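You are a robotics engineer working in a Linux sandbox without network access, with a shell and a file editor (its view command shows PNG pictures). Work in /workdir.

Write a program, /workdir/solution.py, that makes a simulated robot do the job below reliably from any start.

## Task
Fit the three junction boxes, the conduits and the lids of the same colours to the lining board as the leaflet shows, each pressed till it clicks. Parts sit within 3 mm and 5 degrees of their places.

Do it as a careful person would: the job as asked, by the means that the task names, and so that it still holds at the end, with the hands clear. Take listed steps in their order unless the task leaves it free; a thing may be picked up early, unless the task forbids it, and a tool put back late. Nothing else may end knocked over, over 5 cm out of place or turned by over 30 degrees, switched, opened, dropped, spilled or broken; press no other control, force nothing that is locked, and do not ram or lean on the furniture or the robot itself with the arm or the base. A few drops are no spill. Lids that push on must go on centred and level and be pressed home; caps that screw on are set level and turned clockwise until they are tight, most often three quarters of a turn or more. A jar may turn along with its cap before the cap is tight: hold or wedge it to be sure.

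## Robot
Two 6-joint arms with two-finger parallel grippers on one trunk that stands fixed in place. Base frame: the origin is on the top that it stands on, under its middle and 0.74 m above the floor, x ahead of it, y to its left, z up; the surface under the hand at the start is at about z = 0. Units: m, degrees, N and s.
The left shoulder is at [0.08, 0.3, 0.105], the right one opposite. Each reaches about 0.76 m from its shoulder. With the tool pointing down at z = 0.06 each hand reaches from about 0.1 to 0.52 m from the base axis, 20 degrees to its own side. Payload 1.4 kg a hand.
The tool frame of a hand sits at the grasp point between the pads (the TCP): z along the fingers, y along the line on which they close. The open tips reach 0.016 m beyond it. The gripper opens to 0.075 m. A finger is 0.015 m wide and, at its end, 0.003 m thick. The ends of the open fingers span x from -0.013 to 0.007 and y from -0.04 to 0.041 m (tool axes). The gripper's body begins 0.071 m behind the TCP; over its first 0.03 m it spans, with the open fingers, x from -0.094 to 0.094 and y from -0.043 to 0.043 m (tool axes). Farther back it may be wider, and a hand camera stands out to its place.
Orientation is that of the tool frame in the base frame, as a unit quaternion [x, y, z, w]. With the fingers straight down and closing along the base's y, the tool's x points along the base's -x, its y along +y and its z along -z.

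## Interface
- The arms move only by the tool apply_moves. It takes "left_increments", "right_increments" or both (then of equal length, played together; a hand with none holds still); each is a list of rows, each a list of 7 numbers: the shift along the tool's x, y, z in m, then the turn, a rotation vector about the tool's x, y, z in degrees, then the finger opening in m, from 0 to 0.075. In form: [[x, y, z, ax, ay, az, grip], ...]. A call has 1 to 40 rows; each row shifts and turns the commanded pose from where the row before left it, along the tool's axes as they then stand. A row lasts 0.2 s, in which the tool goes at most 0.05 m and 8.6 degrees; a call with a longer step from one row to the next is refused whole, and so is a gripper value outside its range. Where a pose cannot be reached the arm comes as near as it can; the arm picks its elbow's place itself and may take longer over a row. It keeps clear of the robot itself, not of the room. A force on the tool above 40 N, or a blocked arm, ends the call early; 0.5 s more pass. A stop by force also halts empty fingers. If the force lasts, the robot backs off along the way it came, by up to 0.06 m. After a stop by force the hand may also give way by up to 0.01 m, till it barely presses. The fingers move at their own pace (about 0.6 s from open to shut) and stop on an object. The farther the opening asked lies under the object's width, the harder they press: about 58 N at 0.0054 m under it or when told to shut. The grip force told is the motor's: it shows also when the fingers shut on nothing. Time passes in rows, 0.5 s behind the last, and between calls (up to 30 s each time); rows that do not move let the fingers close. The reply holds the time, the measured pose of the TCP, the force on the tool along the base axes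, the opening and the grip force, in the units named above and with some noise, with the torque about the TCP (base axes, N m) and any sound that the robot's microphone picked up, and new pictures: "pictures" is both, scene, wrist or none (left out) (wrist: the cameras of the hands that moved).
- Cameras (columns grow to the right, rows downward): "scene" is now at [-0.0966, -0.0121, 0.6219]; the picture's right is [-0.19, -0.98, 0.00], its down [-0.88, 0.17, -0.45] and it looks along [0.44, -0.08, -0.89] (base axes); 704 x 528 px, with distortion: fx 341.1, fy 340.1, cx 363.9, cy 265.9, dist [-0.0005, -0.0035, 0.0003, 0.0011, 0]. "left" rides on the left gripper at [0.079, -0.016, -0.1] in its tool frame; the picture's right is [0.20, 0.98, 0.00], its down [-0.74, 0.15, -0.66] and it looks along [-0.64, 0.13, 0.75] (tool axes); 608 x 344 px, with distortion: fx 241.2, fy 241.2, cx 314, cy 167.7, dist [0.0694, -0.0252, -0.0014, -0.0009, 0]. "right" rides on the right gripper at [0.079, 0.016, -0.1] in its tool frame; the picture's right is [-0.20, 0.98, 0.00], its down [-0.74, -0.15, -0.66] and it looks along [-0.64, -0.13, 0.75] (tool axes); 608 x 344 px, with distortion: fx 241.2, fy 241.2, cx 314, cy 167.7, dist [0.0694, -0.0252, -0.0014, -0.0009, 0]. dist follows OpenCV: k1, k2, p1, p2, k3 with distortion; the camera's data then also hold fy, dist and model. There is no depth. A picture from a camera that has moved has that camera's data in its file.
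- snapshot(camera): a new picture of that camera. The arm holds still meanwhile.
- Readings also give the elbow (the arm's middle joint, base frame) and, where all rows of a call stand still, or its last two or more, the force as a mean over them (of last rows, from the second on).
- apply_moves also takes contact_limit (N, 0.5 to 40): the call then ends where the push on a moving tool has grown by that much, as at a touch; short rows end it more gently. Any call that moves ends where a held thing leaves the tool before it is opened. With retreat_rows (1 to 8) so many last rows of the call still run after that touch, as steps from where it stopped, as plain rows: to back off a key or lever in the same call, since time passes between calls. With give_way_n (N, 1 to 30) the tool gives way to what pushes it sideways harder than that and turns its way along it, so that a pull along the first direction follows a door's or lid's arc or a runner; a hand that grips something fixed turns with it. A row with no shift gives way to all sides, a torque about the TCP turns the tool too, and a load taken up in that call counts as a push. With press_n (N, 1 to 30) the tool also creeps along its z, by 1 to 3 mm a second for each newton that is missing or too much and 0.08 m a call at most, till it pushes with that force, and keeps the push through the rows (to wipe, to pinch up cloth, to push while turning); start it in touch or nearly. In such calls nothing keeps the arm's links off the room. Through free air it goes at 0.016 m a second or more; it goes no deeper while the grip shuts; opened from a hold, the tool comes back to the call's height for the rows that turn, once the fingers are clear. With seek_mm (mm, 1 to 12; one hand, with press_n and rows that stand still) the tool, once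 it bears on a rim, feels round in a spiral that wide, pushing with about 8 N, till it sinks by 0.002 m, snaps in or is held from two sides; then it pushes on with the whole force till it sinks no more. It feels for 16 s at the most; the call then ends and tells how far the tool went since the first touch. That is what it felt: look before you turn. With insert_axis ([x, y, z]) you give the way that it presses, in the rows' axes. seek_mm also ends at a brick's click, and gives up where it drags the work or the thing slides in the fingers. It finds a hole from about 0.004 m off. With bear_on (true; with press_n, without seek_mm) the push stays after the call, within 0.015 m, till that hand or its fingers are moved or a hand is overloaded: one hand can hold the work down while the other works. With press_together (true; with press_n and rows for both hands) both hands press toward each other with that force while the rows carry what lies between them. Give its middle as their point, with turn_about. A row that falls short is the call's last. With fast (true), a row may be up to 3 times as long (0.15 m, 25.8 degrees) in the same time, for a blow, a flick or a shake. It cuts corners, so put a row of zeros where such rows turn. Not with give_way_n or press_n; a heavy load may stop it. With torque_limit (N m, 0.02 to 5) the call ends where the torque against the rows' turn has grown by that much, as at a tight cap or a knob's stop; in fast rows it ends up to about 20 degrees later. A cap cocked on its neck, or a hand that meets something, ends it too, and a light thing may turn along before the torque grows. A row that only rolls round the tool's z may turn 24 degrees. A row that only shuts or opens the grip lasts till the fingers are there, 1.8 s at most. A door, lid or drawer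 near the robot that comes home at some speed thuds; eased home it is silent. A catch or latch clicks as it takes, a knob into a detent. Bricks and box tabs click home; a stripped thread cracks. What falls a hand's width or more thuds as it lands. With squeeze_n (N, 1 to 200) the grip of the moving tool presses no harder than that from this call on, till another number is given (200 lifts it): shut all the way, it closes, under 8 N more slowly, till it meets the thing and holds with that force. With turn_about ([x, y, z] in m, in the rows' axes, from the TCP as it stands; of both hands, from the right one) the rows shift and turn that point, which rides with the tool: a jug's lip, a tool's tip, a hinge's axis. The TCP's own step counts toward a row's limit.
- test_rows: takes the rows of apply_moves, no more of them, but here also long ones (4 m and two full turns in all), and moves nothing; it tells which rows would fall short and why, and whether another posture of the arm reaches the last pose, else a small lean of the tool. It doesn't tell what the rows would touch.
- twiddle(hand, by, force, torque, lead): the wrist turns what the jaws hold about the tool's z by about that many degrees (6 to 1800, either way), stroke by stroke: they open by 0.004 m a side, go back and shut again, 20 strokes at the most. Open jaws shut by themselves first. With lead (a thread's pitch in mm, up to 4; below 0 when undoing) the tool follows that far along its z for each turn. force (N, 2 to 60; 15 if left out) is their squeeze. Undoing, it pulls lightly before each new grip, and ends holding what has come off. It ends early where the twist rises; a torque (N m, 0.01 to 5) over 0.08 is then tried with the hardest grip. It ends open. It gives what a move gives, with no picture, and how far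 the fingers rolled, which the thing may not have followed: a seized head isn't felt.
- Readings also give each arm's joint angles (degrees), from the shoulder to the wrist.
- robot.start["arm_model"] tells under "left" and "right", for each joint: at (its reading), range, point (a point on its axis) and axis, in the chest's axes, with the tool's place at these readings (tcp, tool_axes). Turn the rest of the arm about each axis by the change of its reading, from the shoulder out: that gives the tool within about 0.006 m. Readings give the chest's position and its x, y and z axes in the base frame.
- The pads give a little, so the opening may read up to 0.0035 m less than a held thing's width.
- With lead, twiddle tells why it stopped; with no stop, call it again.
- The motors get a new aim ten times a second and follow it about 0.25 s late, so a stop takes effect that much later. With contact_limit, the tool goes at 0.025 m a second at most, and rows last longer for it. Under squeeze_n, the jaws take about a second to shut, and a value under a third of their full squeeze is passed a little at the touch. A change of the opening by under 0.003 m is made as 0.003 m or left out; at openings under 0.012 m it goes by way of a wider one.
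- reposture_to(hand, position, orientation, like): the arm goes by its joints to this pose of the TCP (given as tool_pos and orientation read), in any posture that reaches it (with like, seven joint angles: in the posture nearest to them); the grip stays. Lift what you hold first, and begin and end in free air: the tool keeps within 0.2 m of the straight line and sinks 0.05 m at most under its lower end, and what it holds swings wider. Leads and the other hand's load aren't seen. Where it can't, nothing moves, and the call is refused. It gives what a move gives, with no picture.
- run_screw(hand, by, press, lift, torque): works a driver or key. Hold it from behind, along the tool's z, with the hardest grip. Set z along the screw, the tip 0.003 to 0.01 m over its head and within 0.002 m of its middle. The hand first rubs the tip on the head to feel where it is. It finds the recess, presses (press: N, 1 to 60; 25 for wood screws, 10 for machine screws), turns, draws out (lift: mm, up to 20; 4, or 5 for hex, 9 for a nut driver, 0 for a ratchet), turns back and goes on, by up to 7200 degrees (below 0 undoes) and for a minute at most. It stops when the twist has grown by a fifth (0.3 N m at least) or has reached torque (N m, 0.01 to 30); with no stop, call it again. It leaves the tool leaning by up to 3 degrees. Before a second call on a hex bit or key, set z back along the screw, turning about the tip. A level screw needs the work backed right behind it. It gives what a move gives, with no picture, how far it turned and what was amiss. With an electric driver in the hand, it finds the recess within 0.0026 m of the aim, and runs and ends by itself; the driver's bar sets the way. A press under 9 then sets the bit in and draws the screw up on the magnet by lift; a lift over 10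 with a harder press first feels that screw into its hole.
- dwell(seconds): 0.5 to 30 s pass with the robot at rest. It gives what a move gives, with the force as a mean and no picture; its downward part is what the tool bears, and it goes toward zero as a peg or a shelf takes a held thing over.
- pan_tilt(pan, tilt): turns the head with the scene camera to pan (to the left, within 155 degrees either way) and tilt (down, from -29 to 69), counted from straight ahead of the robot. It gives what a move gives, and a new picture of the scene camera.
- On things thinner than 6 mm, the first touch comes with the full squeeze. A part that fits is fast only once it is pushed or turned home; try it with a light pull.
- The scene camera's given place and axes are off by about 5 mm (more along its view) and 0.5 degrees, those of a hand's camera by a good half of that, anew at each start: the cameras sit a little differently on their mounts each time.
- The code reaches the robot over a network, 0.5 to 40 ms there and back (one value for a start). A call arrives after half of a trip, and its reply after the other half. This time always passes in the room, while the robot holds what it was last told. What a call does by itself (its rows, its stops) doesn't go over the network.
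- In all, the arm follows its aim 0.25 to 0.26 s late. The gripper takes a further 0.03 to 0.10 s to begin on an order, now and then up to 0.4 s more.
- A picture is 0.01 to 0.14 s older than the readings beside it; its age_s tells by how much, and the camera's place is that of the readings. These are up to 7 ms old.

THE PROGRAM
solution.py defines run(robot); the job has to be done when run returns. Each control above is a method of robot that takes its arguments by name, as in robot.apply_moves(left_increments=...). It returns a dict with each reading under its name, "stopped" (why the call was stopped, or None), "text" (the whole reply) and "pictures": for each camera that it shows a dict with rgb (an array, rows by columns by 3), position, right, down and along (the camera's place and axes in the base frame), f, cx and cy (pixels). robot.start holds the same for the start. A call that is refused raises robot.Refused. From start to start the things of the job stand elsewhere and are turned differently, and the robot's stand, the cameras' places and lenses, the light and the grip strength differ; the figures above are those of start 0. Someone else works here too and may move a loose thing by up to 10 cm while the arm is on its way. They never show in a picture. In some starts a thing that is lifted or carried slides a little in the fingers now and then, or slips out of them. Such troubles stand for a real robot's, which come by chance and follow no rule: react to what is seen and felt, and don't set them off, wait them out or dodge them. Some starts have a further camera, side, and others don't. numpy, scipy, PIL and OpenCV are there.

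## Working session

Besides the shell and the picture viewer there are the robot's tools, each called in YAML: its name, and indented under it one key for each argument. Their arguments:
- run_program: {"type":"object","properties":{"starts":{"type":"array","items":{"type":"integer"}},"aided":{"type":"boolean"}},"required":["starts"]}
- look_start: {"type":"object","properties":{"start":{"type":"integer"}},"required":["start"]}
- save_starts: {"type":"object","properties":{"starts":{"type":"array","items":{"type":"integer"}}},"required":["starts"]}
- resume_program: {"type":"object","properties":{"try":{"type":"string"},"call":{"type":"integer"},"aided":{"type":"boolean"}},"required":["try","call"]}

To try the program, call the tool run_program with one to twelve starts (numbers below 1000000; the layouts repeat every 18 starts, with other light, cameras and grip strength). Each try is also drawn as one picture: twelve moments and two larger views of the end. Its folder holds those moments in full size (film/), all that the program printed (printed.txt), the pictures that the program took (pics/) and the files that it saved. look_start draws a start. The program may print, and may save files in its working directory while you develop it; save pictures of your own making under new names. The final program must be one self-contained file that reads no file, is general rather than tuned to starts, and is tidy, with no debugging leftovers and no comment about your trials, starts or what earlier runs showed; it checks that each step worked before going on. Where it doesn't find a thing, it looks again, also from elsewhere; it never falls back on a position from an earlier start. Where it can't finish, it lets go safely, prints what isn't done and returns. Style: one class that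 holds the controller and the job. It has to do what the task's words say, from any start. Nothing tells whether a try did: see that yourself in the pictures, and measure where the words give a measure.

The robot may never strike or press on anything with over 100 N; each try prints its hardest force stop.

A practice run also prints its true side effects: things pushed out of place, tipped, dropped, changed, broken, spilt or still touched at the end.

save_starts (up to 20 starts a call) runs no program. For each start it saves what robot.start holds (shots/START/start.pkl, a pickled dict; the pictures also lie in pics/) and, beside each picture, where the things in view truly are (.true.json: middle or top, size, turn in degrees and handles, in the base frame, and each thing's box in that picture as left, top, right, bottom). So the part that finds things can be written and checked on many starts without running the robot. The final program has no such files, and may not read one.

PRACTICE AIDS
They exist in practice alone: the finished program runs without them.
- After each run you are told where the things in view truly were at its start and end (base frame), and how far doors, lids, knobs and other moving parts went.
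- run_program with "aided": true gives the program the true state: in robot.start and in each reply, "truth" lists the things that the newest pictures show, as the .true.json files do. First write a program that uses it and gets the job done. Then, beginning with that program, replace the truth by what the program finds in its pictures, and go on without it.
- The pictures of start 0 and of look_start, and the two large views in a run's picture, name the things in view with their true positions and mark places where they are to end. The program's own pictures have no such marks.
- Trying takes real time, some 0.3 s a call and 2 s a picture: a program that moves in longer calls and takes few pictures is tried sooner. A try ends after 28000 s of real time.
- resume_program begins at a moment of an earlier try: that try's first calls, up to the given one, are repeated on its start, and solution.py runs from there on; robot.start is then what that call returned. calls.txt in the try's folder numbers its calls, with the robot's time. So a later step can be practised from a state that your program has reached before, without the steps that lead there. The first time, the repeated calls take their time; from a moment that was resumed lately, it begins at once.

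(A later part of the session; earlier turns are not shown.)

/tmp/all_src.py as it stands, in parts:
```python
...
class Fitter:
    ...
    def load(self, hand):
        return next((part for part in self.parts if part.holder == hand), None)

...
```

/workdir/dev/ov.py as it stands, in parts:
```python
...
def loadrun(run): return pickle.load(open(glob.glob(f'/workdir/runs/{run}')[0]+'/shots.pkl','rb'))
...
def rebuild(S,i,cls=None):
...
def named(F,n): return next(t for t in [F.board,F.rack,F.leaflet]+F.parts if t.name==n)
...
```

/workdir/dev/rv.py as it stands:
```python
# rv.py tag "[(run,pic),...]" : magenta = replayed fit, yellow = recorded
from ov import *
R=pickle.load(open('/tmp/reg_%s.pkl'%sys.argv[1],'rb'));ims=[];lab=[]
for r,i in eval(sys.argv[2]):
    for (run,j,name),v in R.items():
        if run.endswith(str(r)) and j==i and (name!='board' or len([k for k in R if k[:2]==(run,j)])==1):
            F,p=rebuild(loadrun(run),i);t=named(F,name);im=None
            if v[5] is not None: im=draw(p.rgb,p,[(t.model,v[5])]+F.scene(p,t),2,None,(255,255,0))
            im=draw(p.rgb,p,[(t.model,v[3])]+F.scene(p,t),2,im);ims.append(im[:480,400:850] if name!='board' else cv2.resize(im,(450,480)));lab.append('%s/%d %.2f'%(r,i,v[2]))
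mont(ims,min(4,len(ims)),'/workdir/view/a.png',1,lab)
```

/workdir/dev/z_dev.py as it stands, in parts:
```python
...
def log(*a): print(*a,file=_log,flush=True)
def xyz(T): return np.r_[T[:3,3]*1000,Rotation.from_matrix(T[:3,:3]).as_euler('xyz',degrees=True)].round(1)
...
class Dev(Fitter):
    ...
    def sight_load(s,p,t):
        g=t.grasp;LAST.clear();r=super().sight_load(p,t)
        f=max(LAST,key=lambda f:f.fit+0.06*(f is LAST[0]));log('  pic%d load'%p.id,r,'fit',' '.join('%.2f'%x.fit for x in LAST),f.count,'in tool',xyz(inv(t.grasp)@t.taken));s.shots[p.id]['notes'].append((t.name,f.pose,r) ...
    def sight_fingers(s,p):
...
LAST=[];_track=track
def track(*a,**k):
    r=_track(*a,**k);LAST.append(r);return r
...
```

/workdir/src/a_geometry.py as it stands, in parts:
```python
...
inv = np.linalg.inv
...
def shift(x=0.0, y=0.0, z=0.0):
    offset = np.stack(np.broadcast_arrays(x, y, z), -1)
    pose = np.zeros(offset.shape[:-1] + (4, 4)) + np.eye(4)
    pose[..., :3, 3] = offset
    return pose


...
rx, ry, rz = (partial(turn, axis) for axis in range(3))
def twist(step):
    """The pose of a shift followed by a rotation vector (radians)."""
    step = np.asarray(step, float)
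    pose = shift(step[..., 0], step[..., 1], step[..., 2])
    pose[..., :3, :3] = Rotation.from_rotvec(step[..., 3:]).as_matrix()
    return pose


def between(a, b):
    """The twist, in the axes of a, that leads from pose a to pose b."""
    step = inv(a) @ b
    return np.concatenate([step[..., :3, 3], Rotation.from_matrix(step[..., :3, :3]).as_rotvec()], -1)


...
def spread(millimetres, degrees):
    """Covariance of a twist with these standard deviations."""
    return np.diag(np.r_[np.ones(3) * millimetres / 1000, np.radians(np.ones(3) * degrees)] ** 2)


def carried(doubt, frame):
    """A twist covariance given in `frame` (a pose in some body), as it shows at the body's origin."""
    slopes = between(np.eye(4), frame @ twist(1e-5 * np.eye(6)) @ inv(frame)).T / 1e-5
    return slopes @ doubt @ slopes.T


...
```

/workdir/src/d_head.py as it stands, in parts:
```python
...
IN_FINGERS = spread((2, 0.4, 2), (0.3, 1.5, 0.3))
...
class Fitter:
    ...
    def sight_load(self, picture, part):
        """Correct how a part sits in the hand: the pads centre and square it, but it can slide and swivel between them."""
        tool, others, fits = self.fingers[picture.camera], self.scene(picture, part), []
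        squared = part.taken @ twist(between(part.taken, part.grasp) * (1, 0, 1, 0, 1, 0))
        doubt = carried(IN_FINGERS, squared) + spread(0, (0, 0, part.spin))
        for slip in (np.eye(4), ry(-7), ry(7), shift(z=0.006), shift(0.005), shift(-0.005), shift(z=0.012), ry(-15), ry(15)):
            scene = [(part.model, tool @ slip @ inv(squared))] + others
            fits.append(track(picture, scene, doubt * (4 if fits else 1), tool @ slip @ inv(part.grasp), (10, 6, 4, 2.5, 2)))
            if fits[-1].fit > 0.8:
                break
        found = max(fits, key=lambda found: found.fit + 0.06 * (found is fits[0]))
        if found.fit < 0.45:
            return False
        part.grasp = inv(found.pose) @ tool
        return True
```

```bash
cd /workdir/dev && OMP_NUM_THREADS=1 python3 rv.py c "[(20,29),(20,35),(20,38),(26,45)]"; python3 - <<'E'
from ov import *
R=pickle.load(open('/tmp/reg_c.pkl','rb'))
for (run,i,n),v in R.items():
    if v[0]=='held conduit' and v[5] is not None and run[-2:]!='22':
        F,p=rebuild(loadrun(run),i);t=named(F,n);print(run[-2:],i,n[0],'%.2f'%v[2],xyz(inv(F.fingers[p.camera]@inv(t.taken))@v[3])[[0,2,4]],end=' | ')
E
```

```text
20 28 s 0.74 [ 2.2 -0.8 -4.9] | 20 29 s 0.81 [ 2.4 -4.8 -0.9] | 20 30 s 0.81 [ 2.5 -1.4 -4.7] | 20 31 s 0.84 [ 2.5 -1.5 -4.8] | 20 32 s 0.80 [ 0.9 -3.1 -0.8] | 20 33 s 0.79 [ 1.1 -4.2 -0.7] | 20 34 s 0.81 [ 2.5 -2.  -5. ] | 20 35 s 0.81 [ 1.5 -4.2 -1.1] | 20 36 s 0.75 [-0.3 -1.7  0. ] | 20 37 s 0.81 [ 2.2 -2.  -4.9] | 20 38 s 0.86 [ 1.1 -4.  -1. ] | 20 39 s 0.76 [ 1.  -1.7 -7.2] | 20 45 s 0.79 [-1.6  2.2 -5.3] | 20 46 s 0.74 [-2.2  2.2 -4.6] | 20 47 s 0.76 [-2.7  0.5 -1.7] | 20 51 m 0.90 [ 0.6 -1.2 -4. ] | 20 52 m 0.89 [ 0.6 -1.9 -3.4] | 20 53 m 0.86 [ 0.6 -1.8 -3.4] | 20 54 m 0.86 [ 0.6 -1.9 -3.4] |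 20 58 l 0.94 [-0.  -0.1  0.2] | 20 59 l 0.84 [ 0.6 -0.9 -3.3] | 20 60 l 0.82 [ 0.9 -3.5 -1. ] | 20 61 l 0.81 [ 0.6 -1.2 -3.6] | 26 33 s 0.80 [ 0.8 -2.4 -1. ] | 26 34 s 0.82 [ 1.7 -0.7 -3.5] | 26 38 m 0.88 [ 0.9 -1.4 -4.4] | 26 39 m 0.87 [ 0.2 -1.4 -1.6] | 26 40 m 0.91 [ 0.2 -1.5 -1.5] | 26 44 l 0.95 [ 0.2 -0.6 -1.1] | 26 45 l 0.77 [ 5.3 -1.1 -2.1] | 
```

View /workdir/view/a.png

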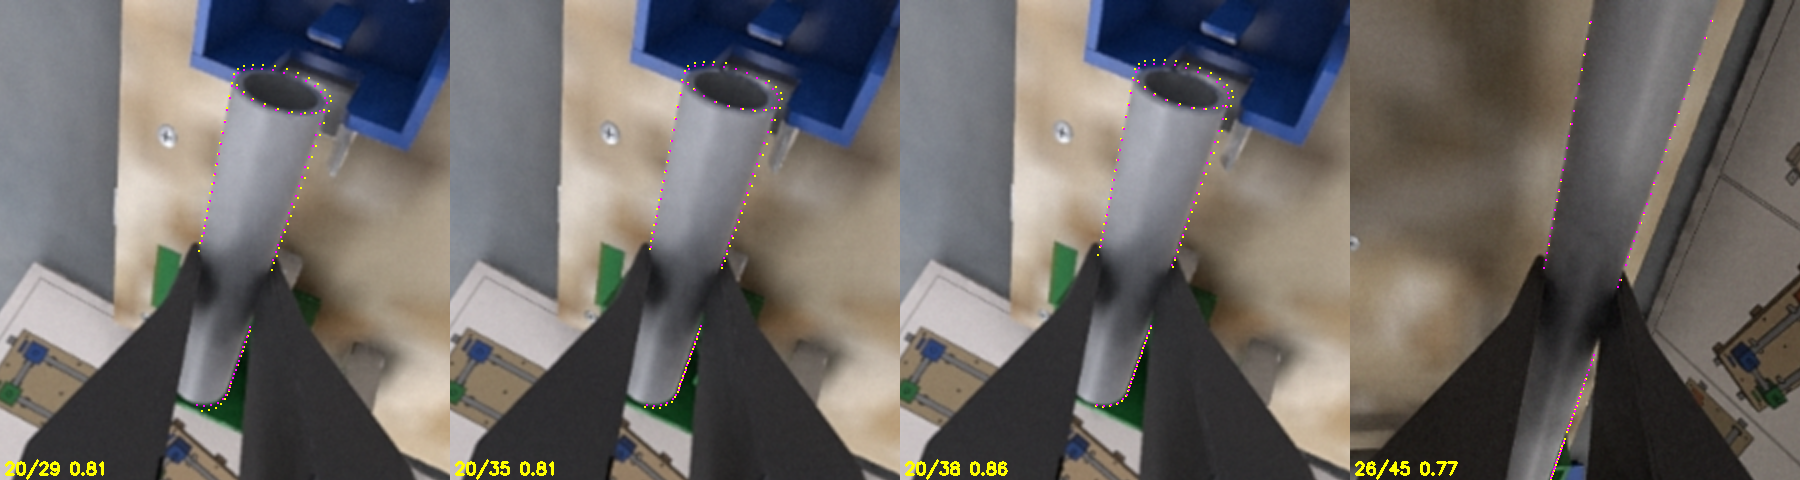

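```bash
cd /workdir && python3 - <<'E'
p='src/d_head.py';s=open(p).read()
a=s.index("        tool, others, fits = self.fingers[picture.camera]")
s=s[:a]+'''        tool, others, fits = self.fingers[picture.camera], self.scene(picture, part), []
        doubt = carried(IN_FINGERS, part.taken) + spread(0, (0, 0, part.spin))
        for slip in (np.eye(4), ry(-7), ry(7), shift(z=0.006), shift(0.005), shift(-0.005), shift(z=0.012), ry(-15), ry(15)):
            scene = [(part.model, tool @ slip @ inv(part.taken))] + others
            fits.append(track(picture, scene, doubt * (4 if fits else 1), tool @ slip @ inv(part.grasp), (10, 6, 4, 2.5, 2)))
            if fits[0].fit > 0.65:
                break
        found = max(fits, key=lambda found: found.fit + 0.1 * (found is fits[0]))
        if found.fit < 0.45:
            return False
        part.grasp = inv(found.pose) @ tool
        if found is not fits[0]:
            part.taken = part.taken @ twist(between(part.taken, part.grasp) * (1, 0, 1, 0, 1, 0))
        return True
'''
open(p,'w').write(s)
p='dev/z_dev.py';s=open(p).read()
s=s.replace("0.06*(f is LAST[0])","0.1*(f is LAST[0])").replace("g=t.grasp;LAST.clear()","g=t.taken;LAST.clear()").replace("xyz(inv(t.grasp)@t.taken)","xyz(inv(t.grasp)@g)")
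open(p,'w').write(s)
E
cat > dev/sumlog.sh <<'E'
#!/bin/bash
# per run: setbacks, stops, retries, click forces
for d in /workdir/runs/$1_start*; do echo "== $(basename $d) $(grep CHECK $d/log.txt | wc -l) checks, $(grep CHECK $d/log.txt | tail -1 | sed 's/.* t /t /')  clicks at: $(awk '/bear 3 /{n++; c=0} /bear/&&/CLICK/&&!c{printf "%s ",$3; c=1} /CHECK/{if(n>1)printf "(%d tries) ",n; if(!c)printf "NONE "; n=0}' $d/log.txt)"; grep -n "SETBACK\|STOP\|heard': '[^s]" $d/log.txt | sed 's/  */ /g; s/; the commanded.*//' | cut -c1-170 | head -${2:-8}; done
E
chmod +x dev/sumlog.sh; ./mk r3
```

```text
(no output)
```

run_program:
  starts: [18,21,22,24,27,31]
  aided: true

```text
start 18: the program ran to its end; ended at 1338 s after 610 calls; force stops 0; side effects: none; picture: runs/022_start18/film.png
truly, at the start (base frame, m): junction box middle [0.555, -0.403, 0.027], turned 74.0 degrees; box lid middle [0.406, -0.584, 0.014], turned 58.0 degrees; junction box middle [0.344, -0.439, 0.027], turned 38.0 degrees; box lid middle [0.203, -0.387, 0.014], turned 101.0 degrees; junction box middle [0.462, -0.375, 0.027], turned 82.0 degrees; box lid middle [0.087, -0.473, 0.014], turned -53.0 degrees; long conduit middle [0.277, 0.281, 0.019], turned 180.0 degrees; medium conduit middle [0.297, 0.361, 0.01], turned 178.0 degrees; short conduit middle [0.418, 0.158, 0.01], turned -179.0 degrees; insulating tape middle [0.71, 0.4, 0.01], turned -90.0 degrees; leaflet middle [0.572, -0.085, 0.133], turned -96.0 degrees
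truly, at the end (base frame, m): junction box middle [0.255, 0.03, 0.056], turned -90.0 degrees; box lid middle [0.255, 0.03, 0.09], turned -180.0 degrees; junction box middle [0.255, -0.23, 0.056], turned -90.0 degrees; box lid middle [0.255, -0.23, 0.09], turned 180.0 degrees; junction box middle [0.395, -0.23, 0.056], turned -90.0 degrees; box lid middle [0.087, -0.473, 0.014], turned -53.0 degrees; long conduit middle [0.395, -0.066, 0.064], turned 90.0 degrees; medium conduit middle [0.255, -0.1, 0.064], turned 90.0 degrees; short conduit middle [0.325, -0.23, 0.064], turned 90.0 degrees
SETBACK #418 green lid it is not to be seen
SETBACK #465 green lid it is not to be seen
SETBACK #512 green lid it is not to be seen
SETBACK #559 green lid it is not to be seen
SETBACK #606 green lid it is not to be seen

start 21: the program ran to its end; ended at 600 s after 282 calls; force stops 0; side effects: none; picture: runs/022_start21/film.png
truly, at the start (base frame, m): junction box middle [0.515, -0.262, 0.027], turned -37.0 degrees; box lid middle [0.459, -0.507, 0.014], turned 155.0 degrees; junction box middle [0.362, -0.378, 0.027], turned 21.0 degrees; box lid middle [0.311, -0.495, 0.014], turned -63.0 degrees; junction box middle [0.242, -0.308, 0.027], turned 49.0 degrees; box lid middle [0.193, -0.48, 0.014], turned 73.0 degrees; long conduit middle [0.351, 0.499, 0.01], turned -4.0 degrees; medium conduit middle [0.36, 0.344, 0.022], turned 0.0 degrees; short conduit middle [0.302, 0.218, 0.012], turned -86.0 degrees; leaflet middle [0.569, 0.088, 0.133], turned -75.0 degrees; insulating tape middle [0.71, 0.5, 0.01], turned -90.0 degrees
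truly, at the end (base frame, m): junction box middle [0.255, 0.13, 0.056], turned -90.0 degrees; box lid middle [0.255, 0.13, 0.09], turned -90.0 degrees; junction box middle [0.255, -0.13, 0.056], turned -90.0 degrees; box lid middle [0.255, -0.13, 0.09], turned 0.0 degrees; junction box middle [0.395, -0.13, 0.056], turned -90.0 degrees; box lid middle [0.395, -0.13, 0.09], turned 180.0 degrees; long conduit middle [0.395, 0.034, 0.064], turned -90.0 degrees; medium conduit middle [0.255, 0.0, 0.064], turned -90.0 degrees; short conduit middle [0.325, -0.13, 0.064], turned -90.0 degrees

start 22: the program ran to its end; ended at 631 s after 292 calls; force stops 0; side effects: none; picture: runs/022_start22/film.png
truly, at the start (base frame, m): junction box middle [0.126, -0.618, 0.027], turned -34.0 degrees; box lid middle [0.274, -0.551, 0.014], turned -173.0 degrees; junction box middle [0.394, -0.513, 0.027], turned 66.0 degrees; box lid middle [0.136, -0.499, 0.014], turned 63.0 degrees; junction box middle [0.514, -0.696, 0.027], turned -65.0 degrees; box lid middle [0.585, -0.59, 0.014], turned -117.0 degrees; long conduit middle [0.288, 0.267, 0.01], turned 22.0 degrees; medium conduit middle [0.237, 0.064, 0.016], turned 31.0 degrees; short conduit middle [0.476, -0.134, 0.01], turned -176.0 degrees; insulating tape middle [0.71, 0.3, 0.01], turned -90.0 degrees
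truly, at the end (base frame, m): junction box middle [0.255, -0.07, 0.056], turned -90.0 degrees; box lid middle [0.255, -0.07, 0.09], turned -90.0 degrees; junction box middle [0.255, -0.33, 0.056], turned -91.0 degrees; box lid middle [0.255, -0.33, 0.09], turned 90.0 degrees; junction box middle [0.395, -0.33, 0.056], turned -90.0 degrees; box lid middle [0.395, -0.33, 0.09], turned -90.0 degrees; long conduit middle [0.395, -0.166, 0.064], turned -90.0 degrees; medium conduit middle [0.255, -0.2, 0.064], turned 90.0 degrees; short conduit middle [0.325, -0.33, 0.064], turned 90.0 degrees

start 24: the program crashed; ended at 765 s after 353 calls; force stops 2, the hardest at 40 N; side effects: sb box blue is still touched; picture: runs/022_start24/film.png
truly, at the start (base frame, m): junction box middle [0.314, -0.243, 0.027], turned 86.0 degrees; box lid middle [0.35, -0.07, 0.014], turned 44.0 degrees; junction box middle [0.551, -0.225, 0.027], turned -167.0 degrees; box lid middle [0.144, -0.161, 0.014], turned -46.0 degrees; junction box middle [0.16, -0.051, 0.027], turned 176.0 degrees; box lid middle [0.12, 0.104, 0.014], turned 170.0 degrees; long conduit middle [0.357, 0.7, 0.01], turned -6.0 degrees; medium conduit middle [0.36, 0.544, 0.022], turned 0.0 degrees; short conduit middle [0.472, 0.242, 0.01], turned 3.0 degrees; leaflet middle [0.639, 0.246, 0.133], turned -90.0 degrees
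truly, at the end (base frame, m): junction box middle [0.286, -0.083, 0.027], turned 176.0 degrees; box lid middle [0.352, -0.07, 0.014], turned 45.0 degrees; junction box middle [0.452, -0.101, 0.028], turned -134.0 degrees; box lid middle [0.144, -0.161, 0.014], turned -46.0 degrees; junction box middle [0.16, -0.051, 0.027], turned 176.0 degrees; box lid middle [0.12, 0.104, 0.014], turned 170.0 degrees; long conduit middle [0.357, 0.7, 0.01], turned -6.0 degrees; medium conduit middle [0.36, 0.544, 0.022], turned 0.0 degrees; short conduit middle [0.472, 0.242, 0.01], turned 3.0 degrees; leaflet middle [0.639, 0.246, 0.133], turned -90.0 degrees
SETBACK #22 orange box it is not where it was seen
SETBACK #108 orange box it does not click home
SETBACK #172 orange box it does not click home
SETBACK #252 orange box it does not click home
SETBACK #324 orange box it does not click home
SETBACK #350 blue box the arm was stopped
Traceback (most recent call last):
  File "solution.py", line 1266, in work
    self.fit(part)
    ~~~~~~~~^^^^^^
  File "solution.py", line 1239, in fit
    self.set_down(carry.hand, part, carry.target)
    ~~~~~~~~~~~~~^^^^^^^^^^^^^^^^^^^^^^^^^^^^^^^^
  File "solution.py", line 1198, in set_down
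    self.settle(hand, shift(z=0.012) @ site @ part.grasp)
    ~~~~~~~~~~~^^^^^^^^^^^^^^^^^^^^^^^^^^^^^^^^^^^^^^^^^^
  File "solution.py", line 1313, in settle
    n=s.robot.n;super().settle(h,T,*a,**k);log('  settle',s.robot.n-n,'err',xyz(shift(*(s.tool_pose(h)-T)[:3,3]))[:3],'%.2f'%apart(s.tool_pose(h),T)[1])
                ~~~~~~~~~~~~~~^^^^^^^^^^^^
  File "solution.py", line 926, in settle
    raise Setback('the arm was stopped')
<run_path>.Setback: the arm was stopped

During handling of the above exception, another exception occurred:

Traceback (most recent call last):
  File "solution.py", line 1345, in run
    try: F.work()
         ~~~~~~^^
  File "solution.py", line 1270, in work
    self.free_hands()
    ~~~~~~~~~~~~~~~^^
  File "solution.py", line 1251, in free_hands
    self.set_down(hand, part, best.site @ best.turn[0])
    ~~~~~~~~~~~~~^^^^^^^^^^^^^^^^^^^^^^^^^^^^^^^^^^^^^^
  File "solution.py", line 1198, in set_down
    self.settle(hand, shift(z=0.012) @ site @ part.grasp)
    ~~~~~~~~~~~^^^^^^^^^^^^^^^^^^^^^^^^^^^^^^^^^^^^^^^^^^
  File "solution.py", line 1313, in settle
    n=s.robot.n;super().settle(h,T,*a,**k);log('  settle',s.robot.n-n,'err',xyz(shift(*(s.tool_pose(h)-T)[:3,3]))[:3],'%.2f'%apart(s.tool_pose(h),T)[1])
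                ~~~~~~~~~~~~~~^^^^^^^^^^^^
  File "solution.py", line 926, in settle
    raise Setback('the arm was stopped')
<run_path>.Setback: the arm was stopped

start 27: the program crashed; ended at 553 s after 231 calls; force stops 0; side effects: sb pipe medium is still touched; picture: runs/022_start27/film.png
truly, at the start (base frame, m): junction box middle [0.325, -0.225, 0.027], turned 159.0 degrees; box lid middle [0.426, -0.39, 0.014], turned -41.0 degrees; junction box middle [0.531, -0.231, 0.027], turned -9.0 degrees; box lid middle [0.268, -0.33, 0.014], turned 59.0 degrees; junction box middle [0.175, -0.241, 0.027], turned -172.0 degrees; long conduit middle [0.301, 0.535, 0.01], turned -175.0 degrees; medium conduit middle [0.479, 0.289, 0.01], turned 178.0 degrees; short conduit middle [0.239, 0.331, 0.01], turned -104.0 degrees; leaflet middle [0.559, 0.047, 0.133], turned -91.0 degrees; insulating tape middle [0.71, 0.55, 0.01], turned -90.0 degrees
truly, at the end (base frame, m): junction box middle [0.255, 0.18, 0.056], turned -90.0 degrees; box lid middle [0.426, -0.39, 0.014], turned -41.0 degrees; junction box middle [0.255, -0.08, 0.056], turned -90.0 degrees; box lid middle [0.268, -0.33, 0.014], turned 59.0 degrees; junction box middle [0.395, -0.08, 0.056], turned -90.0 degrees; box lid middle [0.152, -0.401, 0.014], turned -54.0 degrees; long conduit middle [0.301, 0.535, 0.01], turned -175.0 degrees; medium conduit middle [0.253, 0.034, 0.109], turned 89.0 degrees; short conduit middle [0.325, -0.08, 0.064], turned -90.0 degrees; leaflet middle [0.559, 0.047, 0.133], turned -91.0 degrees
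SETBACK #65 blue box the fingers met something
SETBACK #87 blue box the fingers met something
SETBACK #231 medium conduit it does not click home
Traceback (most recent call last):
  File "solution.py", line 1266, in work
    self.fit(part)
    ~~~~~~~~^^^^^^
  File "solution.py", line 1236, in fit
    self.insert(carry.hand, part, carry.target)
    ~~~~~~~~~~~^^^^^^^^^^^^^^^^^^^^^^^^^^^^^^^^
  File "solution.py", line 1213, in insert
    raise Setback('it does not click home')
<run_path>.Setback: it does not click home

During handling of the above exception, another exception occurred:

Traceback (most recent call last):
  File "solution.py", line 1345, in run
    try: F.work()
         ~~~~~~^^
  File "solution.py", line 1270, in work
    self.free_hands()
    ~~~~~~~~~~~~~~~^^
  File "solution.py", line 1251, in free_hands
    self.set_down(hand, part, best.site @ best.turn[0])
    ~~~~~~~~~~~~~^^^^^^^^^^^^^^^^^^^^^^^^^^^^^^^^^^^^^^
  File "solution.py", line 1196, in set_down
    self.travel(hand, self.joints_for(hand, shift(z=0.03) @ site @ part.grasp))
    ~~~~~~~~~~~^^^^^^^^^^^^^^^^^^^^^^^^^^^^^^^^^^^^^^^^^^^^^^^^^^^^^^^^^^^^^^^^
  File "solution.py", line 965, in travel
    path = np.vstack([np.linspace(a, b, int(abs(b - a).max() / 3) + 3) for a, b in zip([start] + route, route)])
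                                        ~~~^^^^^^^^^^^^^^^^^^^^^^
ValueError: cannot convert float NaN to integer

start 31: the program ran to its end; ended at 808 s after 370 calls; force stops 1, the hardest at 40 N; side effects: none; picture: runs/022_start31/film.png
truly, at the start (base frame, m): junction box middle [0.084, -0.105, 0.027], turned -104.0 degrees; box lid middle [0.445, -0.261, 0.014], turned 119.0 degrees; junction box middle [0.526, -0.447, 0.027], turned -168.0 degrees; box lid middle [0.332, -0.317, 0.014], turned 149.0 degrees; junction box middle [0.229, -0.233, 0.027], turned -74.0 degrees; box lid middle [0.204, -0.37, 0.014], turned 36.0 degrees; long conduit middle [0.3, 0.51, 0.01], turned -4.0 degrees; medium conduit middle [0.36, 0.394, 0.022], turned 0.0 degrees; short conduit middle [0.473, 0.349, 0.01], turned -92.0 degrees; leaflet middle [0.603, 0.088, 0.133], turned -90.0 degrees; insulating tape middle [0.71, 0.55, 0.01], turned -90.0 degrees
truly, at the end (base frame, m): junction box middle [0.255, 0.18, 0.056], turned -90.0 degrees; box lid middle [0.255, 0.18, 0.09], turned -180.0 degrees; junction box middle [0.255, -0.08, 0.056], turned -90.0 degrees; box lid middle [0.255, -0.08, 0.09], turned -180.0 degrees; junction box middle [0.395, -0.08, 0.056], turned -91.0 degrees; box lid middle [0.395, -0.08, 0.09], turned 90.0 degrees; long conduit middle [0.395, 0.084, 0.064], turned -90.0 degrees; medium conduit middle [0.255, 0.05, 0.064], turned -90.0 degrees; short conduit middle [0.325, -0.08, 0.064], turned -90.0 degrees
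SETBACK #117 blue box it does not click home
SETBACK #154 blue box the arm was stopped
```

```bash
cd /workdir && wc -l src/*.py dev/z_dev.py && cat src/a_geometry.py src/b_models.py
```

```text
  136 src/a_geometry.py
  192 src/b_models.py
  231 src/c_vision.py
  154 src/d_head.py
  166 src/e_survey.py
  150 src/f_motion.py
   62 src/g_plan.py
  181 src/h_handle.py
   70 dev/z_dev.py
 1342 total
"""Fit the junction boxes, conduits and lids to the lining board.

Lengths are in metres and angles in degrees, except in the shape models, which are in
millimetres. Poses are 4x4 matrices; most helpers also take stacks of them.
"""
import re
from functools import lru_cache, partial
from itertools import product
from types import SimpleNamespace

import cv2
import numpy as np
from scipy.spatial import ConvexHull
from scipy.spatial.transform import Rotation

# ---------------------------------------------------------------- poses

inv = np.linalg.inv
norm = partial(np.linalg.norm, axis=-1)


def shift(x=0.0, y=0.0, z=0.0):
    offset = np.stack(np.broadcast_arrays(x, y, z), -1)
    pose = np.zeros(offset.shape[:-1] + (4, 4)) + np.eye(4)
    pose[..., :3, 3] = offset
    return pose


def turn(axis, degrees):
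    angle, i, j = np.radians(degrees), (axis + 1) % 3, (axis + 2) % 3
    pose = np.zeros(np.shape(angle) + (4, 4)) + np.eye(4)
    pose[..., i, i] = pose[..., j, j] = np.cos(angle)
    pose[..., j, i], pose[..., i, j] = np.sin(angle), -np.sin(angle)
    return pose


rx, ry, rz = (partial(turn, axis) for axis in range(3))


def twist(step):
    """The pose of a shift followed by a rotation vector (radians)."""
    step = np.asarray(step, float)
    pose = shift(step[..., 0], step[..., 1], step[..., 2])
    pose[..., :3, :3] = Rotation.from_rotvec(step[..., 3:]).as_matrix()
    return pose


def between(a, b):
    """The twist, in the axes of a, that leads from pose a to pose b."""
    step = inv(a) @ b
    return np.concatenate([step[..., :3, 3], Rotation.from_matrix(step[..., :3, :3]).as_rotvec()], -1)


def apart(a, b):
    """Distance and angle between two poses."""
    step = between(a, b)
    return norm(step[..., :3]), np.degrees(norm(step[..., 3:]))


def move(pose, points):
    return points @ pose[..., :3, :3].swapaxes(-1, -2) + pose[..., None, :3, 3]


def spread(millimetres, degrees):
    """Covariance of a twist with these standard deviations."""
    return np.diag(np.r_[np.ones(3) * millimetres / 1000, np.radians(np.ones(3) * degrees)] ** 2)


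def carried(doubt, frame):
    """A twist covariance given in `frame` (a pose in some body), as it shows at the body's origin."""
    slopes = between(np.eye(4), frame @ twist(1e-5 * np.eye(6)) @ inv(frame)).T / 1e-5
    return slopes @ doubt @ slopes.T


def ramp(value, low, high):
    return np.clip((value - low) / (high - low), 0, 1)


# ---------------------------------------------------------------- arms
# Joints: azimuth, shoulder, elbow, wrist pitch, wrist side tilt, roll.

SIDE = {'left': 1.0, 'right': -1.0}
DOWN = np.diag([-1.0, 1.0, -1.0, 1.0])
UPPER_ARM, FOREARM, WRIST, HAND = 0.264, (0.245, 0.0, 0.06), 0.074, (-0.044, 0.0, -0.1663)
LOWEST = np.array([-140.0, -80, 28, -82, -80, -112])
HIGHEST = np.array([140.0, 110, 168, 83, 80, 112])


def links(hand, joints):
    """Frames of the shoulder, elbow, both wrist joints and the tool."""
    q = np.moveaxis(np.asarray(joints, float), -1, 0)
    shoulder = shift(0.06, 0.3 * SIDE[hand], 0.105) @ rz(q[0]) @ shift(0.02) @ ry(q[1])
    elbow = shoulder @ shift(z=UPPER_ARM) @ ry(q[2] - 90)
    pitch = elbow @ shift(*FOREARM) @ ry(q[3] - 90)
    side = pitch @ shift(z=-WRIST) @ rx(q[4])
    return shoulder, elbow, pitch, side, side @ rz(q[5]) @ shift(*HAND) @ DOWN


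def forward(hand, joints):
    return links(hand, joints)[-1]


def inverse(hand, tool):
    """Elbow-up joint angles of a tool pose; NaN where it is out of reach."""
    x, y, z = np.moveaxis((tool @ shift(*HAND))[..., :3, 3] - (0.06, 0.3 * SIDE[hand], 0.105), -1, 0)
    azimuth = np.degrees(np.arctan2(y, x))
    along = (rz(-azimuth) @ tool)[..., :3, 2]
    side, lean = np.degrees(np.arcsin(np.clip(along[..., 1], -1, 1))), np.arctan2(along[..., 0], -along[..., 2])
    out, up = np.hypot(x, y) - WRIST * np.sin(lean) - 0.02, z + WRIST * np.cos(lean)
    span = np.hypot(out, up)
    cosine = (UPPER_ARM ** 2 + span ** 2 - norm(FOREARM) ** 2) / (2 * UPPER_ARM * span)
    shoulder = np.arctan2(out, up) - np.arccos(np.where(abs(cosine) < 0.995, cosine, np.nan))
    forearm = np.arctan2(out - UPPER_ARM * np.sin(shoulder), up - UPPER_ARM * np.cos(shoulder))
    forearm = np.degrees(forearm + np.arctan2(FOREARM[2], FOREARM[0]))
    shoulder, lean = np.degrees(shoulder), np.degrees(lean)
    rest = rx(-side) @ ry(lean) @ rz(-azimuth) @ tool @ DOWN
    roll = np.degrees(np.arctan2(rest[..., 1, 0], rest[..., 0, 0]))
    return np.stack([azimuth, shoulder, forearm - shoulder, 180 - lean - forearm, side, roll], -1)


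def arm_spheres(hand, joints):
    """Centres of spheres that cover the forearm and the wrist."""
    _, elbow, pitch, side, _ = (frame[..., :3, 3] for frame in links(hand, joints))
    return np.stack([side, *np.linspace(pitch, elbow, 6)], -2)


def raised(joints, degrees):
    """The same posture with the whole arm swung up at the shoulder."""
    return joints - np.multiply.outer(degrees, (0, 1, 0, 0, 0, 0))


def slack(joints):
    """Degrees left to the nearest joint limit."""
    return np.nan_to_num(np.minimum(joints - LOWEST, HIGHEST - joints), nan=-99).min(-1)


# ---------------------------------------------------------------- shapes
# A model is a union of convex solids, each given by its corners and its material.

ORANGE, BLUE, GREEN, WOOD, DARK, PALE, METAL, BACKGROUND = range(8)
COLOURS = {ORANGE: 'orange', BLUE: 'blue', GREEN: 'green'}
TABLE = ((-0.05, 0.74), (-0.9, 0.92))
BOARD_TOP = 0.040
HOLES = {ORANGE: (-70, 130), BLUE: (-70, -130), GREEN: (70, -130)}
NOTCHES = {ORANGE: (270,), BLUE: (0, 90), GREEN: (90, 180)}
CLIPS = ((-70, 75, 0), (-70, -75, 0), (70, -75, 0), (70, 173.5, 0), (-33, -130, 90), (33, -130, 90))
# Length, middle and heading of each conduit on the board.
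CONDUITS = {'short': (104, 0, -130, 0), 'medium': (224, -70, 0, 90), 'long': (292, 70, 34, 90)}
# Sections of a finger: z, front x, back x, thickness.
FINGER = np.array([(15, 6, -4.6, 2.7), (3, 6.4, -15, 3.8), (-22, 8.8, -32, 8), (-44, 9.2, -53, 17), (-60, 8.3, -86, 28)])


def block(x0, x1, y0, y1, z0, z1):
    return np.array([(x, y, z) for x in (x0, x1) for y in (y0, y1) for z in (z0, z1)], float)


def square(half, z0, z1):
    return block(-half, half, -half, half, z0, z1)


def cylinder(radius, z0, z1):
    angles = np.arange(24) * np.pi / 12
    return np.array([(radius * np.cos(a), radius * np.sin(a), z) for a in angles for z in (z0, z1)])


def build(solids, spacing=2.5):
    """Face planes for ray casting, points along the edges, and bounding boxes."""
    planes, counts, edges = [], [], []
    for corners, _ in solids:
        hull = ConvexHull(corners)
        faces = hull.equations
        distinct = faces[np.unique(faces.round(4) + 0.0, axis=0, return_index=True)[1]]
        planes.append(distinct * (1, 1, 1, 0.001))
        counts.append(len(distinct))
        for i, triangle in enumerate(hull.simplices):
            for corner, j in enumerate(hull.neighbors[i]):
                if j > i and faces[i, :3] @ faces[j, :3] < 0.9999:
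                    a, b = corners[np.delete(triangle, corner)]
                    count = max(1, round(norm(b - a) / spacing))
                    edges += [((a + (b - a) * (k + 0.5) / count) / 1000, (b - a) / norm(b - a), faces[i, :3], faces[j, :3])
                              for k in range(count)]
    points, tangents, left, right = np.array(edges).swapaxes(0, 1)
    return SimpleNamespace(
        planes=np.vstack(planes), first=np.cumsum(counts) - counts, owner=np.repeat(np.arange(len(solids)), counts),
        materials=np.array([material for _, material in solids]), points=points, tangents=tangents, left=left, right=right,
        corners=np.vstack([corners for corners, _ in solids]) / 1000,
        bounds=np.array([(corners.min(0), corners.max(0)) for corners, _ in solids]) / 1000)


def board_model():
    """Origin: middle of the top face."""
    half, solids = 24.2, []
    for x, holes in ((-70, (-130, 130)), (70, (-130,))):
        cuts = [-200] + [y + side * half for y in holes for side in (-1, 1)] + [200]
        solids += [(block(x - half, x + half, y0, y1, -15, 0), WOOD) for y0, y1 in zip(cuts[::2], cuts[1::2])]
    solids += [(block(x0, x1, -200, 200, -15, 0), WOOD) for x0, x1 in ((-115, -70 - half), (half - 70, 70 - half), (70 + half, 115))]
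    solids += [(block(-115, 115, y - 20, y + 20, -40, -15), WOOD) for y in (-180, 0, 180)]
    for colour, (x, y) in HOLES.items():
        solids.append((block(x - 20, x + 20, np.sign(y) * 167, np.sign(y) * 179, 0, 0.3), colour))
    cheek = np.array([(x, y, z) for x, z in ((10.5, 0), (14.5, 0), (14.5, 34), (12.6, 34), (10.5, 29)) for y in (-7, 7)])
    for x, y, heading in CLIPS:
        place = shift(x, y) @ rz(heading)
        solids += [(move(place, corners), METAL) for corners in (block(-10.5, 10.5, -7, 7, 0, 12.5), cheek, cheek * (-1, 1, 1))]
    solids.append((block(55.5, 84.5, 180.5, 185.6, 0, 34), METAL))
    solids += [(block(x - 12, x + 12, 200 * side, 222 * side, -40, -37), METAL) for x in (-70, 70) for side in (-1, 1)]
    return build(solids)


def rack_model():
    solids = [block(-40, 40, -88, 88, 0, 3)]
    for x in (-34, 34):
        solids.append(block(x - 6, x + 6, -88, 88, 0, 12))
        solids += [block(x - 6, x + 6, y - 2.5, y + 2.5, 12, 23) for slot in (-56, 4, 66) for y in (slot - 13, slot + 13)]
    return build([(corners, WOOD) for corners in solids])


def leaflet_model():
    """The sheet leans back; it is cut into strips so that its bounding boxes hug it."""
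    steps = np.linspace(0, 1, 13)
    strips = [np.array([(x, y, 265 * t) for t in pair for x in (142 * t - 92, 96) for y in (-211, 211)]) for pair in zip(steps, steps[1:])]
    return build([(corners, PALE) for corners in strips], 8)


def box_model(colour):
    """Origin: where the body rests on the board. Each notch has a stop for its conduit behind it."""
    solids = [np.vstack([square(23.4, -9.5, 0), square(21, -12, 0)]), square(28, 0, 3)]
    cheek = np.array([(x, y, z) for x in (24.6, 28) for y, z in ((11, 0), (28, 0), (28, 41), (12.8, 41), (11, 37.6))])
    stop = np.vstack([block(14.4, 17.4, -4, 4, 0, 27), block(14.4, 15.4, -4, 4, 0, 31)])
    notched = [cheek, cheek * (1, -1, 1), block(24.6, 28, -11, 11, 0, 11.5), stop]
    for heading in (0, 90, 180, 270):
        wall = notched if heading in NOTCHES[colour] else [block(24.6, 28, -28, 28, 0, 41)]
        solids += [move(rz(heading), corners) for corners in wall]
    return build([(corners, colour) for corners in solids])


def lid_model(colour):
    """Origin: where the plate rests on the box."""
    return build([(corners, colour) for corners in (square(23.8, -5, 0), square(28, 0, 3), cylinder(7.8, 3, 23))])


def conduit_model(length):
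    """Origin: the middle, with x along the axis."""
    return build([(move(ry(90), cylinder(10, -length / 2, length / 2)), PALE)])


def stand_model():
    """The arms' feet and shoulders and the camera mast, in the base frame."""
    solids = [np.vstack([square(25, 0, 1), square(25, 449, 450) - (175, 0, 0)]), square(45, 0, 35)]
    for y in (-300, 300):
        solids += [block(15, 105, y - 45, y + 45, 0, 170), block(22, 98, y - 102, y + 102, 0, 8)]
    return build([(corners, DARK) for corners in solids], 50)


def finger_sections(gap):
    return np.array([[(front, 0, z), (front, thick, z), (0.7 * back + 0.3 * front, 0.8 * thick, z), (back, 0, z)]
                     for z, front, back, thick in FINGER]) + (0, gap / 2, 0)


@lru_cache(maxsize=None)
def finger_model(gap):
    rings = finger_sections(gap)
    return build([(np.vstack(pair) * (1, side, 1), DARK) for pair in zip(rings, rings[1:]) for side in (-1, 1)])


PALM = build([(block(-96, 7, -70, 70, -130, -60), DARK)], 50)
LINKS = [build([(corners, DARK)], 50) for corners in (
    square(42, -40, 300), block(-40, 270, -38, 38, -35, 95), square(42, -110, 35), square(42, -110, 0), block(-96, 100, -70, 70, -130, 15))]


def hand_spheres(hand, gap):
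    """Centres and radii of spheres that cover a hand, in the tool's frame."""
    rings = finger_sections(1000 * gap)
    rings = np.vstack([np.linspace(a, b, 3, endpoint=False) for a, b in zip(rings, rings[1:])] + [rings[-1:]])
    finger = np.concatenate([rings, (rings[:, 1:3] + rings[:, 2:]) / 2], 1).reshape(-1, 3)
    spheres = [(*point, 0) for point in np.vstack([finger, finger * (1, -1, 1)])]
    spheres += [(x, y, -84, 22) for x in (-76, -44, -12) for y in (-24, 0, 24)] + [(-44, 0, z, 33) for z in (-115, -145, -175)]
    spheres += [(79, -16 * SIDE[hand], -106, 20), (48, -10 * SIDE[hand], -108, 16), (18, 0, -108, 16)]
    return np.array(spheres) / 1000


def clearance(things, points, radii, most=0.03, table=True):
    """The least distance from each set of spheres to the table and to the things' bounding boxes."""
    radii = np.broadcast_to(radii, points.shape[:-1]).ravel()
    gaps = np.minimum(points[..., 2].ravel() - radii, most) if table else np.full(len(radii), most)
    for thing in things:
        local, (low, high) = move(inv(thing.pose), points.reshape(-1, 3)), thing.model.bounds.swapaxes(0, 1)
        near = np.flatnonzero(np.maximum(low.min(0) - local, local - high.max(0)).max(1) < gaps + radii)
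        for a, b in zip(low, high):
            out = np.maximum(a - local[near], local[near] - b)
            gaps[near] = np.minimum(gaps[near], norm(np.maximum(out, 0)) + np.minimum(out.max(1), 0) - radii[near])
    return gaps.reshape(points.shape[:-1]).min(-1)


def grasp_poses(floor, headings, tilts, places=(0,)):
    """Tool poses in a part's frame with the pads over `places` along x and the lowest fingertip corner at `floor`."""
    poses = []
    for turned in (rz(heading) @ ry(-tilt) @ DOWN for heading in headings for tilt in tilts):
        lowest = move(turned, finger_sections(0)[:, ::3].reshape(-1, 3))[:, 2].min()
        x, y, _ = move(turned, np.array([-1.5, 0, 10]))[0]
        poses += [shift((place - x) / 1000, -y / 1000, (floor - lowest) / 1000) @ turned for place in places]
    return np.array(poses)


def make_parts():
    """The parts in the leaflet's order.

    rest: height of the origin over the table; hover: lift that clears the fingers of it; rim: height over its seat at which it
    can first touch; catch: height at which it may get caught; sway: how far to feel about there; alike: turns that leave it the
    same; guesses: poses that it is easily mistaken for; spin: how far it may turn between the pads.
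    """
    tilts, quarters, parts = np.arange(-24, 49, 8), rz([0, 90, 180, 270]), []
    for colour, (x, y) in HOLES.items():
        parts.append(dict(name=COLOURS[colour] + ' box', kind='box', material=colour, model=box_model(colour), width=0.056, length=0,
                          seat=shift(x / 1000, y / 1000), rest=0.012, hover=0.052, rim=0.012, catch=0.012, sway=(0.007, 0.007),
                          alike=quarters[:1], guesses=quarters, spin=0, grasps=grasp_poses(3.5, (0, 90, 180, 270), tilts)))
    for name, (length, x, y, heading) in CONDUITS.items():
        parts.append(dict(name=name + ' conduit', kind='conduit', material=PALE, model=conduit_model(length), width=0.020,
                          length=length / 1000, seat=shift(x / 1000, y / 1000, 0.0235) @ rz(heading), rest=0.010, hover=0.040,
                          rim=0.0275, catch=0.0175, sway=(0.007 + length / 60000, 0.003),
                          alike=(rz([[0], [180]]) @ rx(np.arange(-30, 31, 10))).reshape(-1, 4, 4),
                          guesses=shift(0.004 * np.array(sorted(range(-5, 6), key=abs))), spin=0,
                          grasps=grasp_poses(-7, (0,), tilts[1:-1], np.arange(-7, 8) * length / 20)))
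    for colour, (x, y) in HOLES.items():
        parts.append(dict(name=COLOURS[colour] + ' lid', kind='lid', material=colour, model=lid_model(colour), width=0.0156, length=0,
                          seat=shift(x / 1000, y / 1000, 0.041), rest=0.005, hover=0.040, rim=0.005, catch=0.005, sway=(0.005, 0.005),
                          alike=quarters, guesses=quarters[:1], spin=3, grasps=grasp_poses(6, range(0, 90, 15), tilts)))
    return [SimpleNamespace(pose=None, doubt=None, holder=None, grasp=None, taken=None, fitted=False, **part) for part in parts]
```

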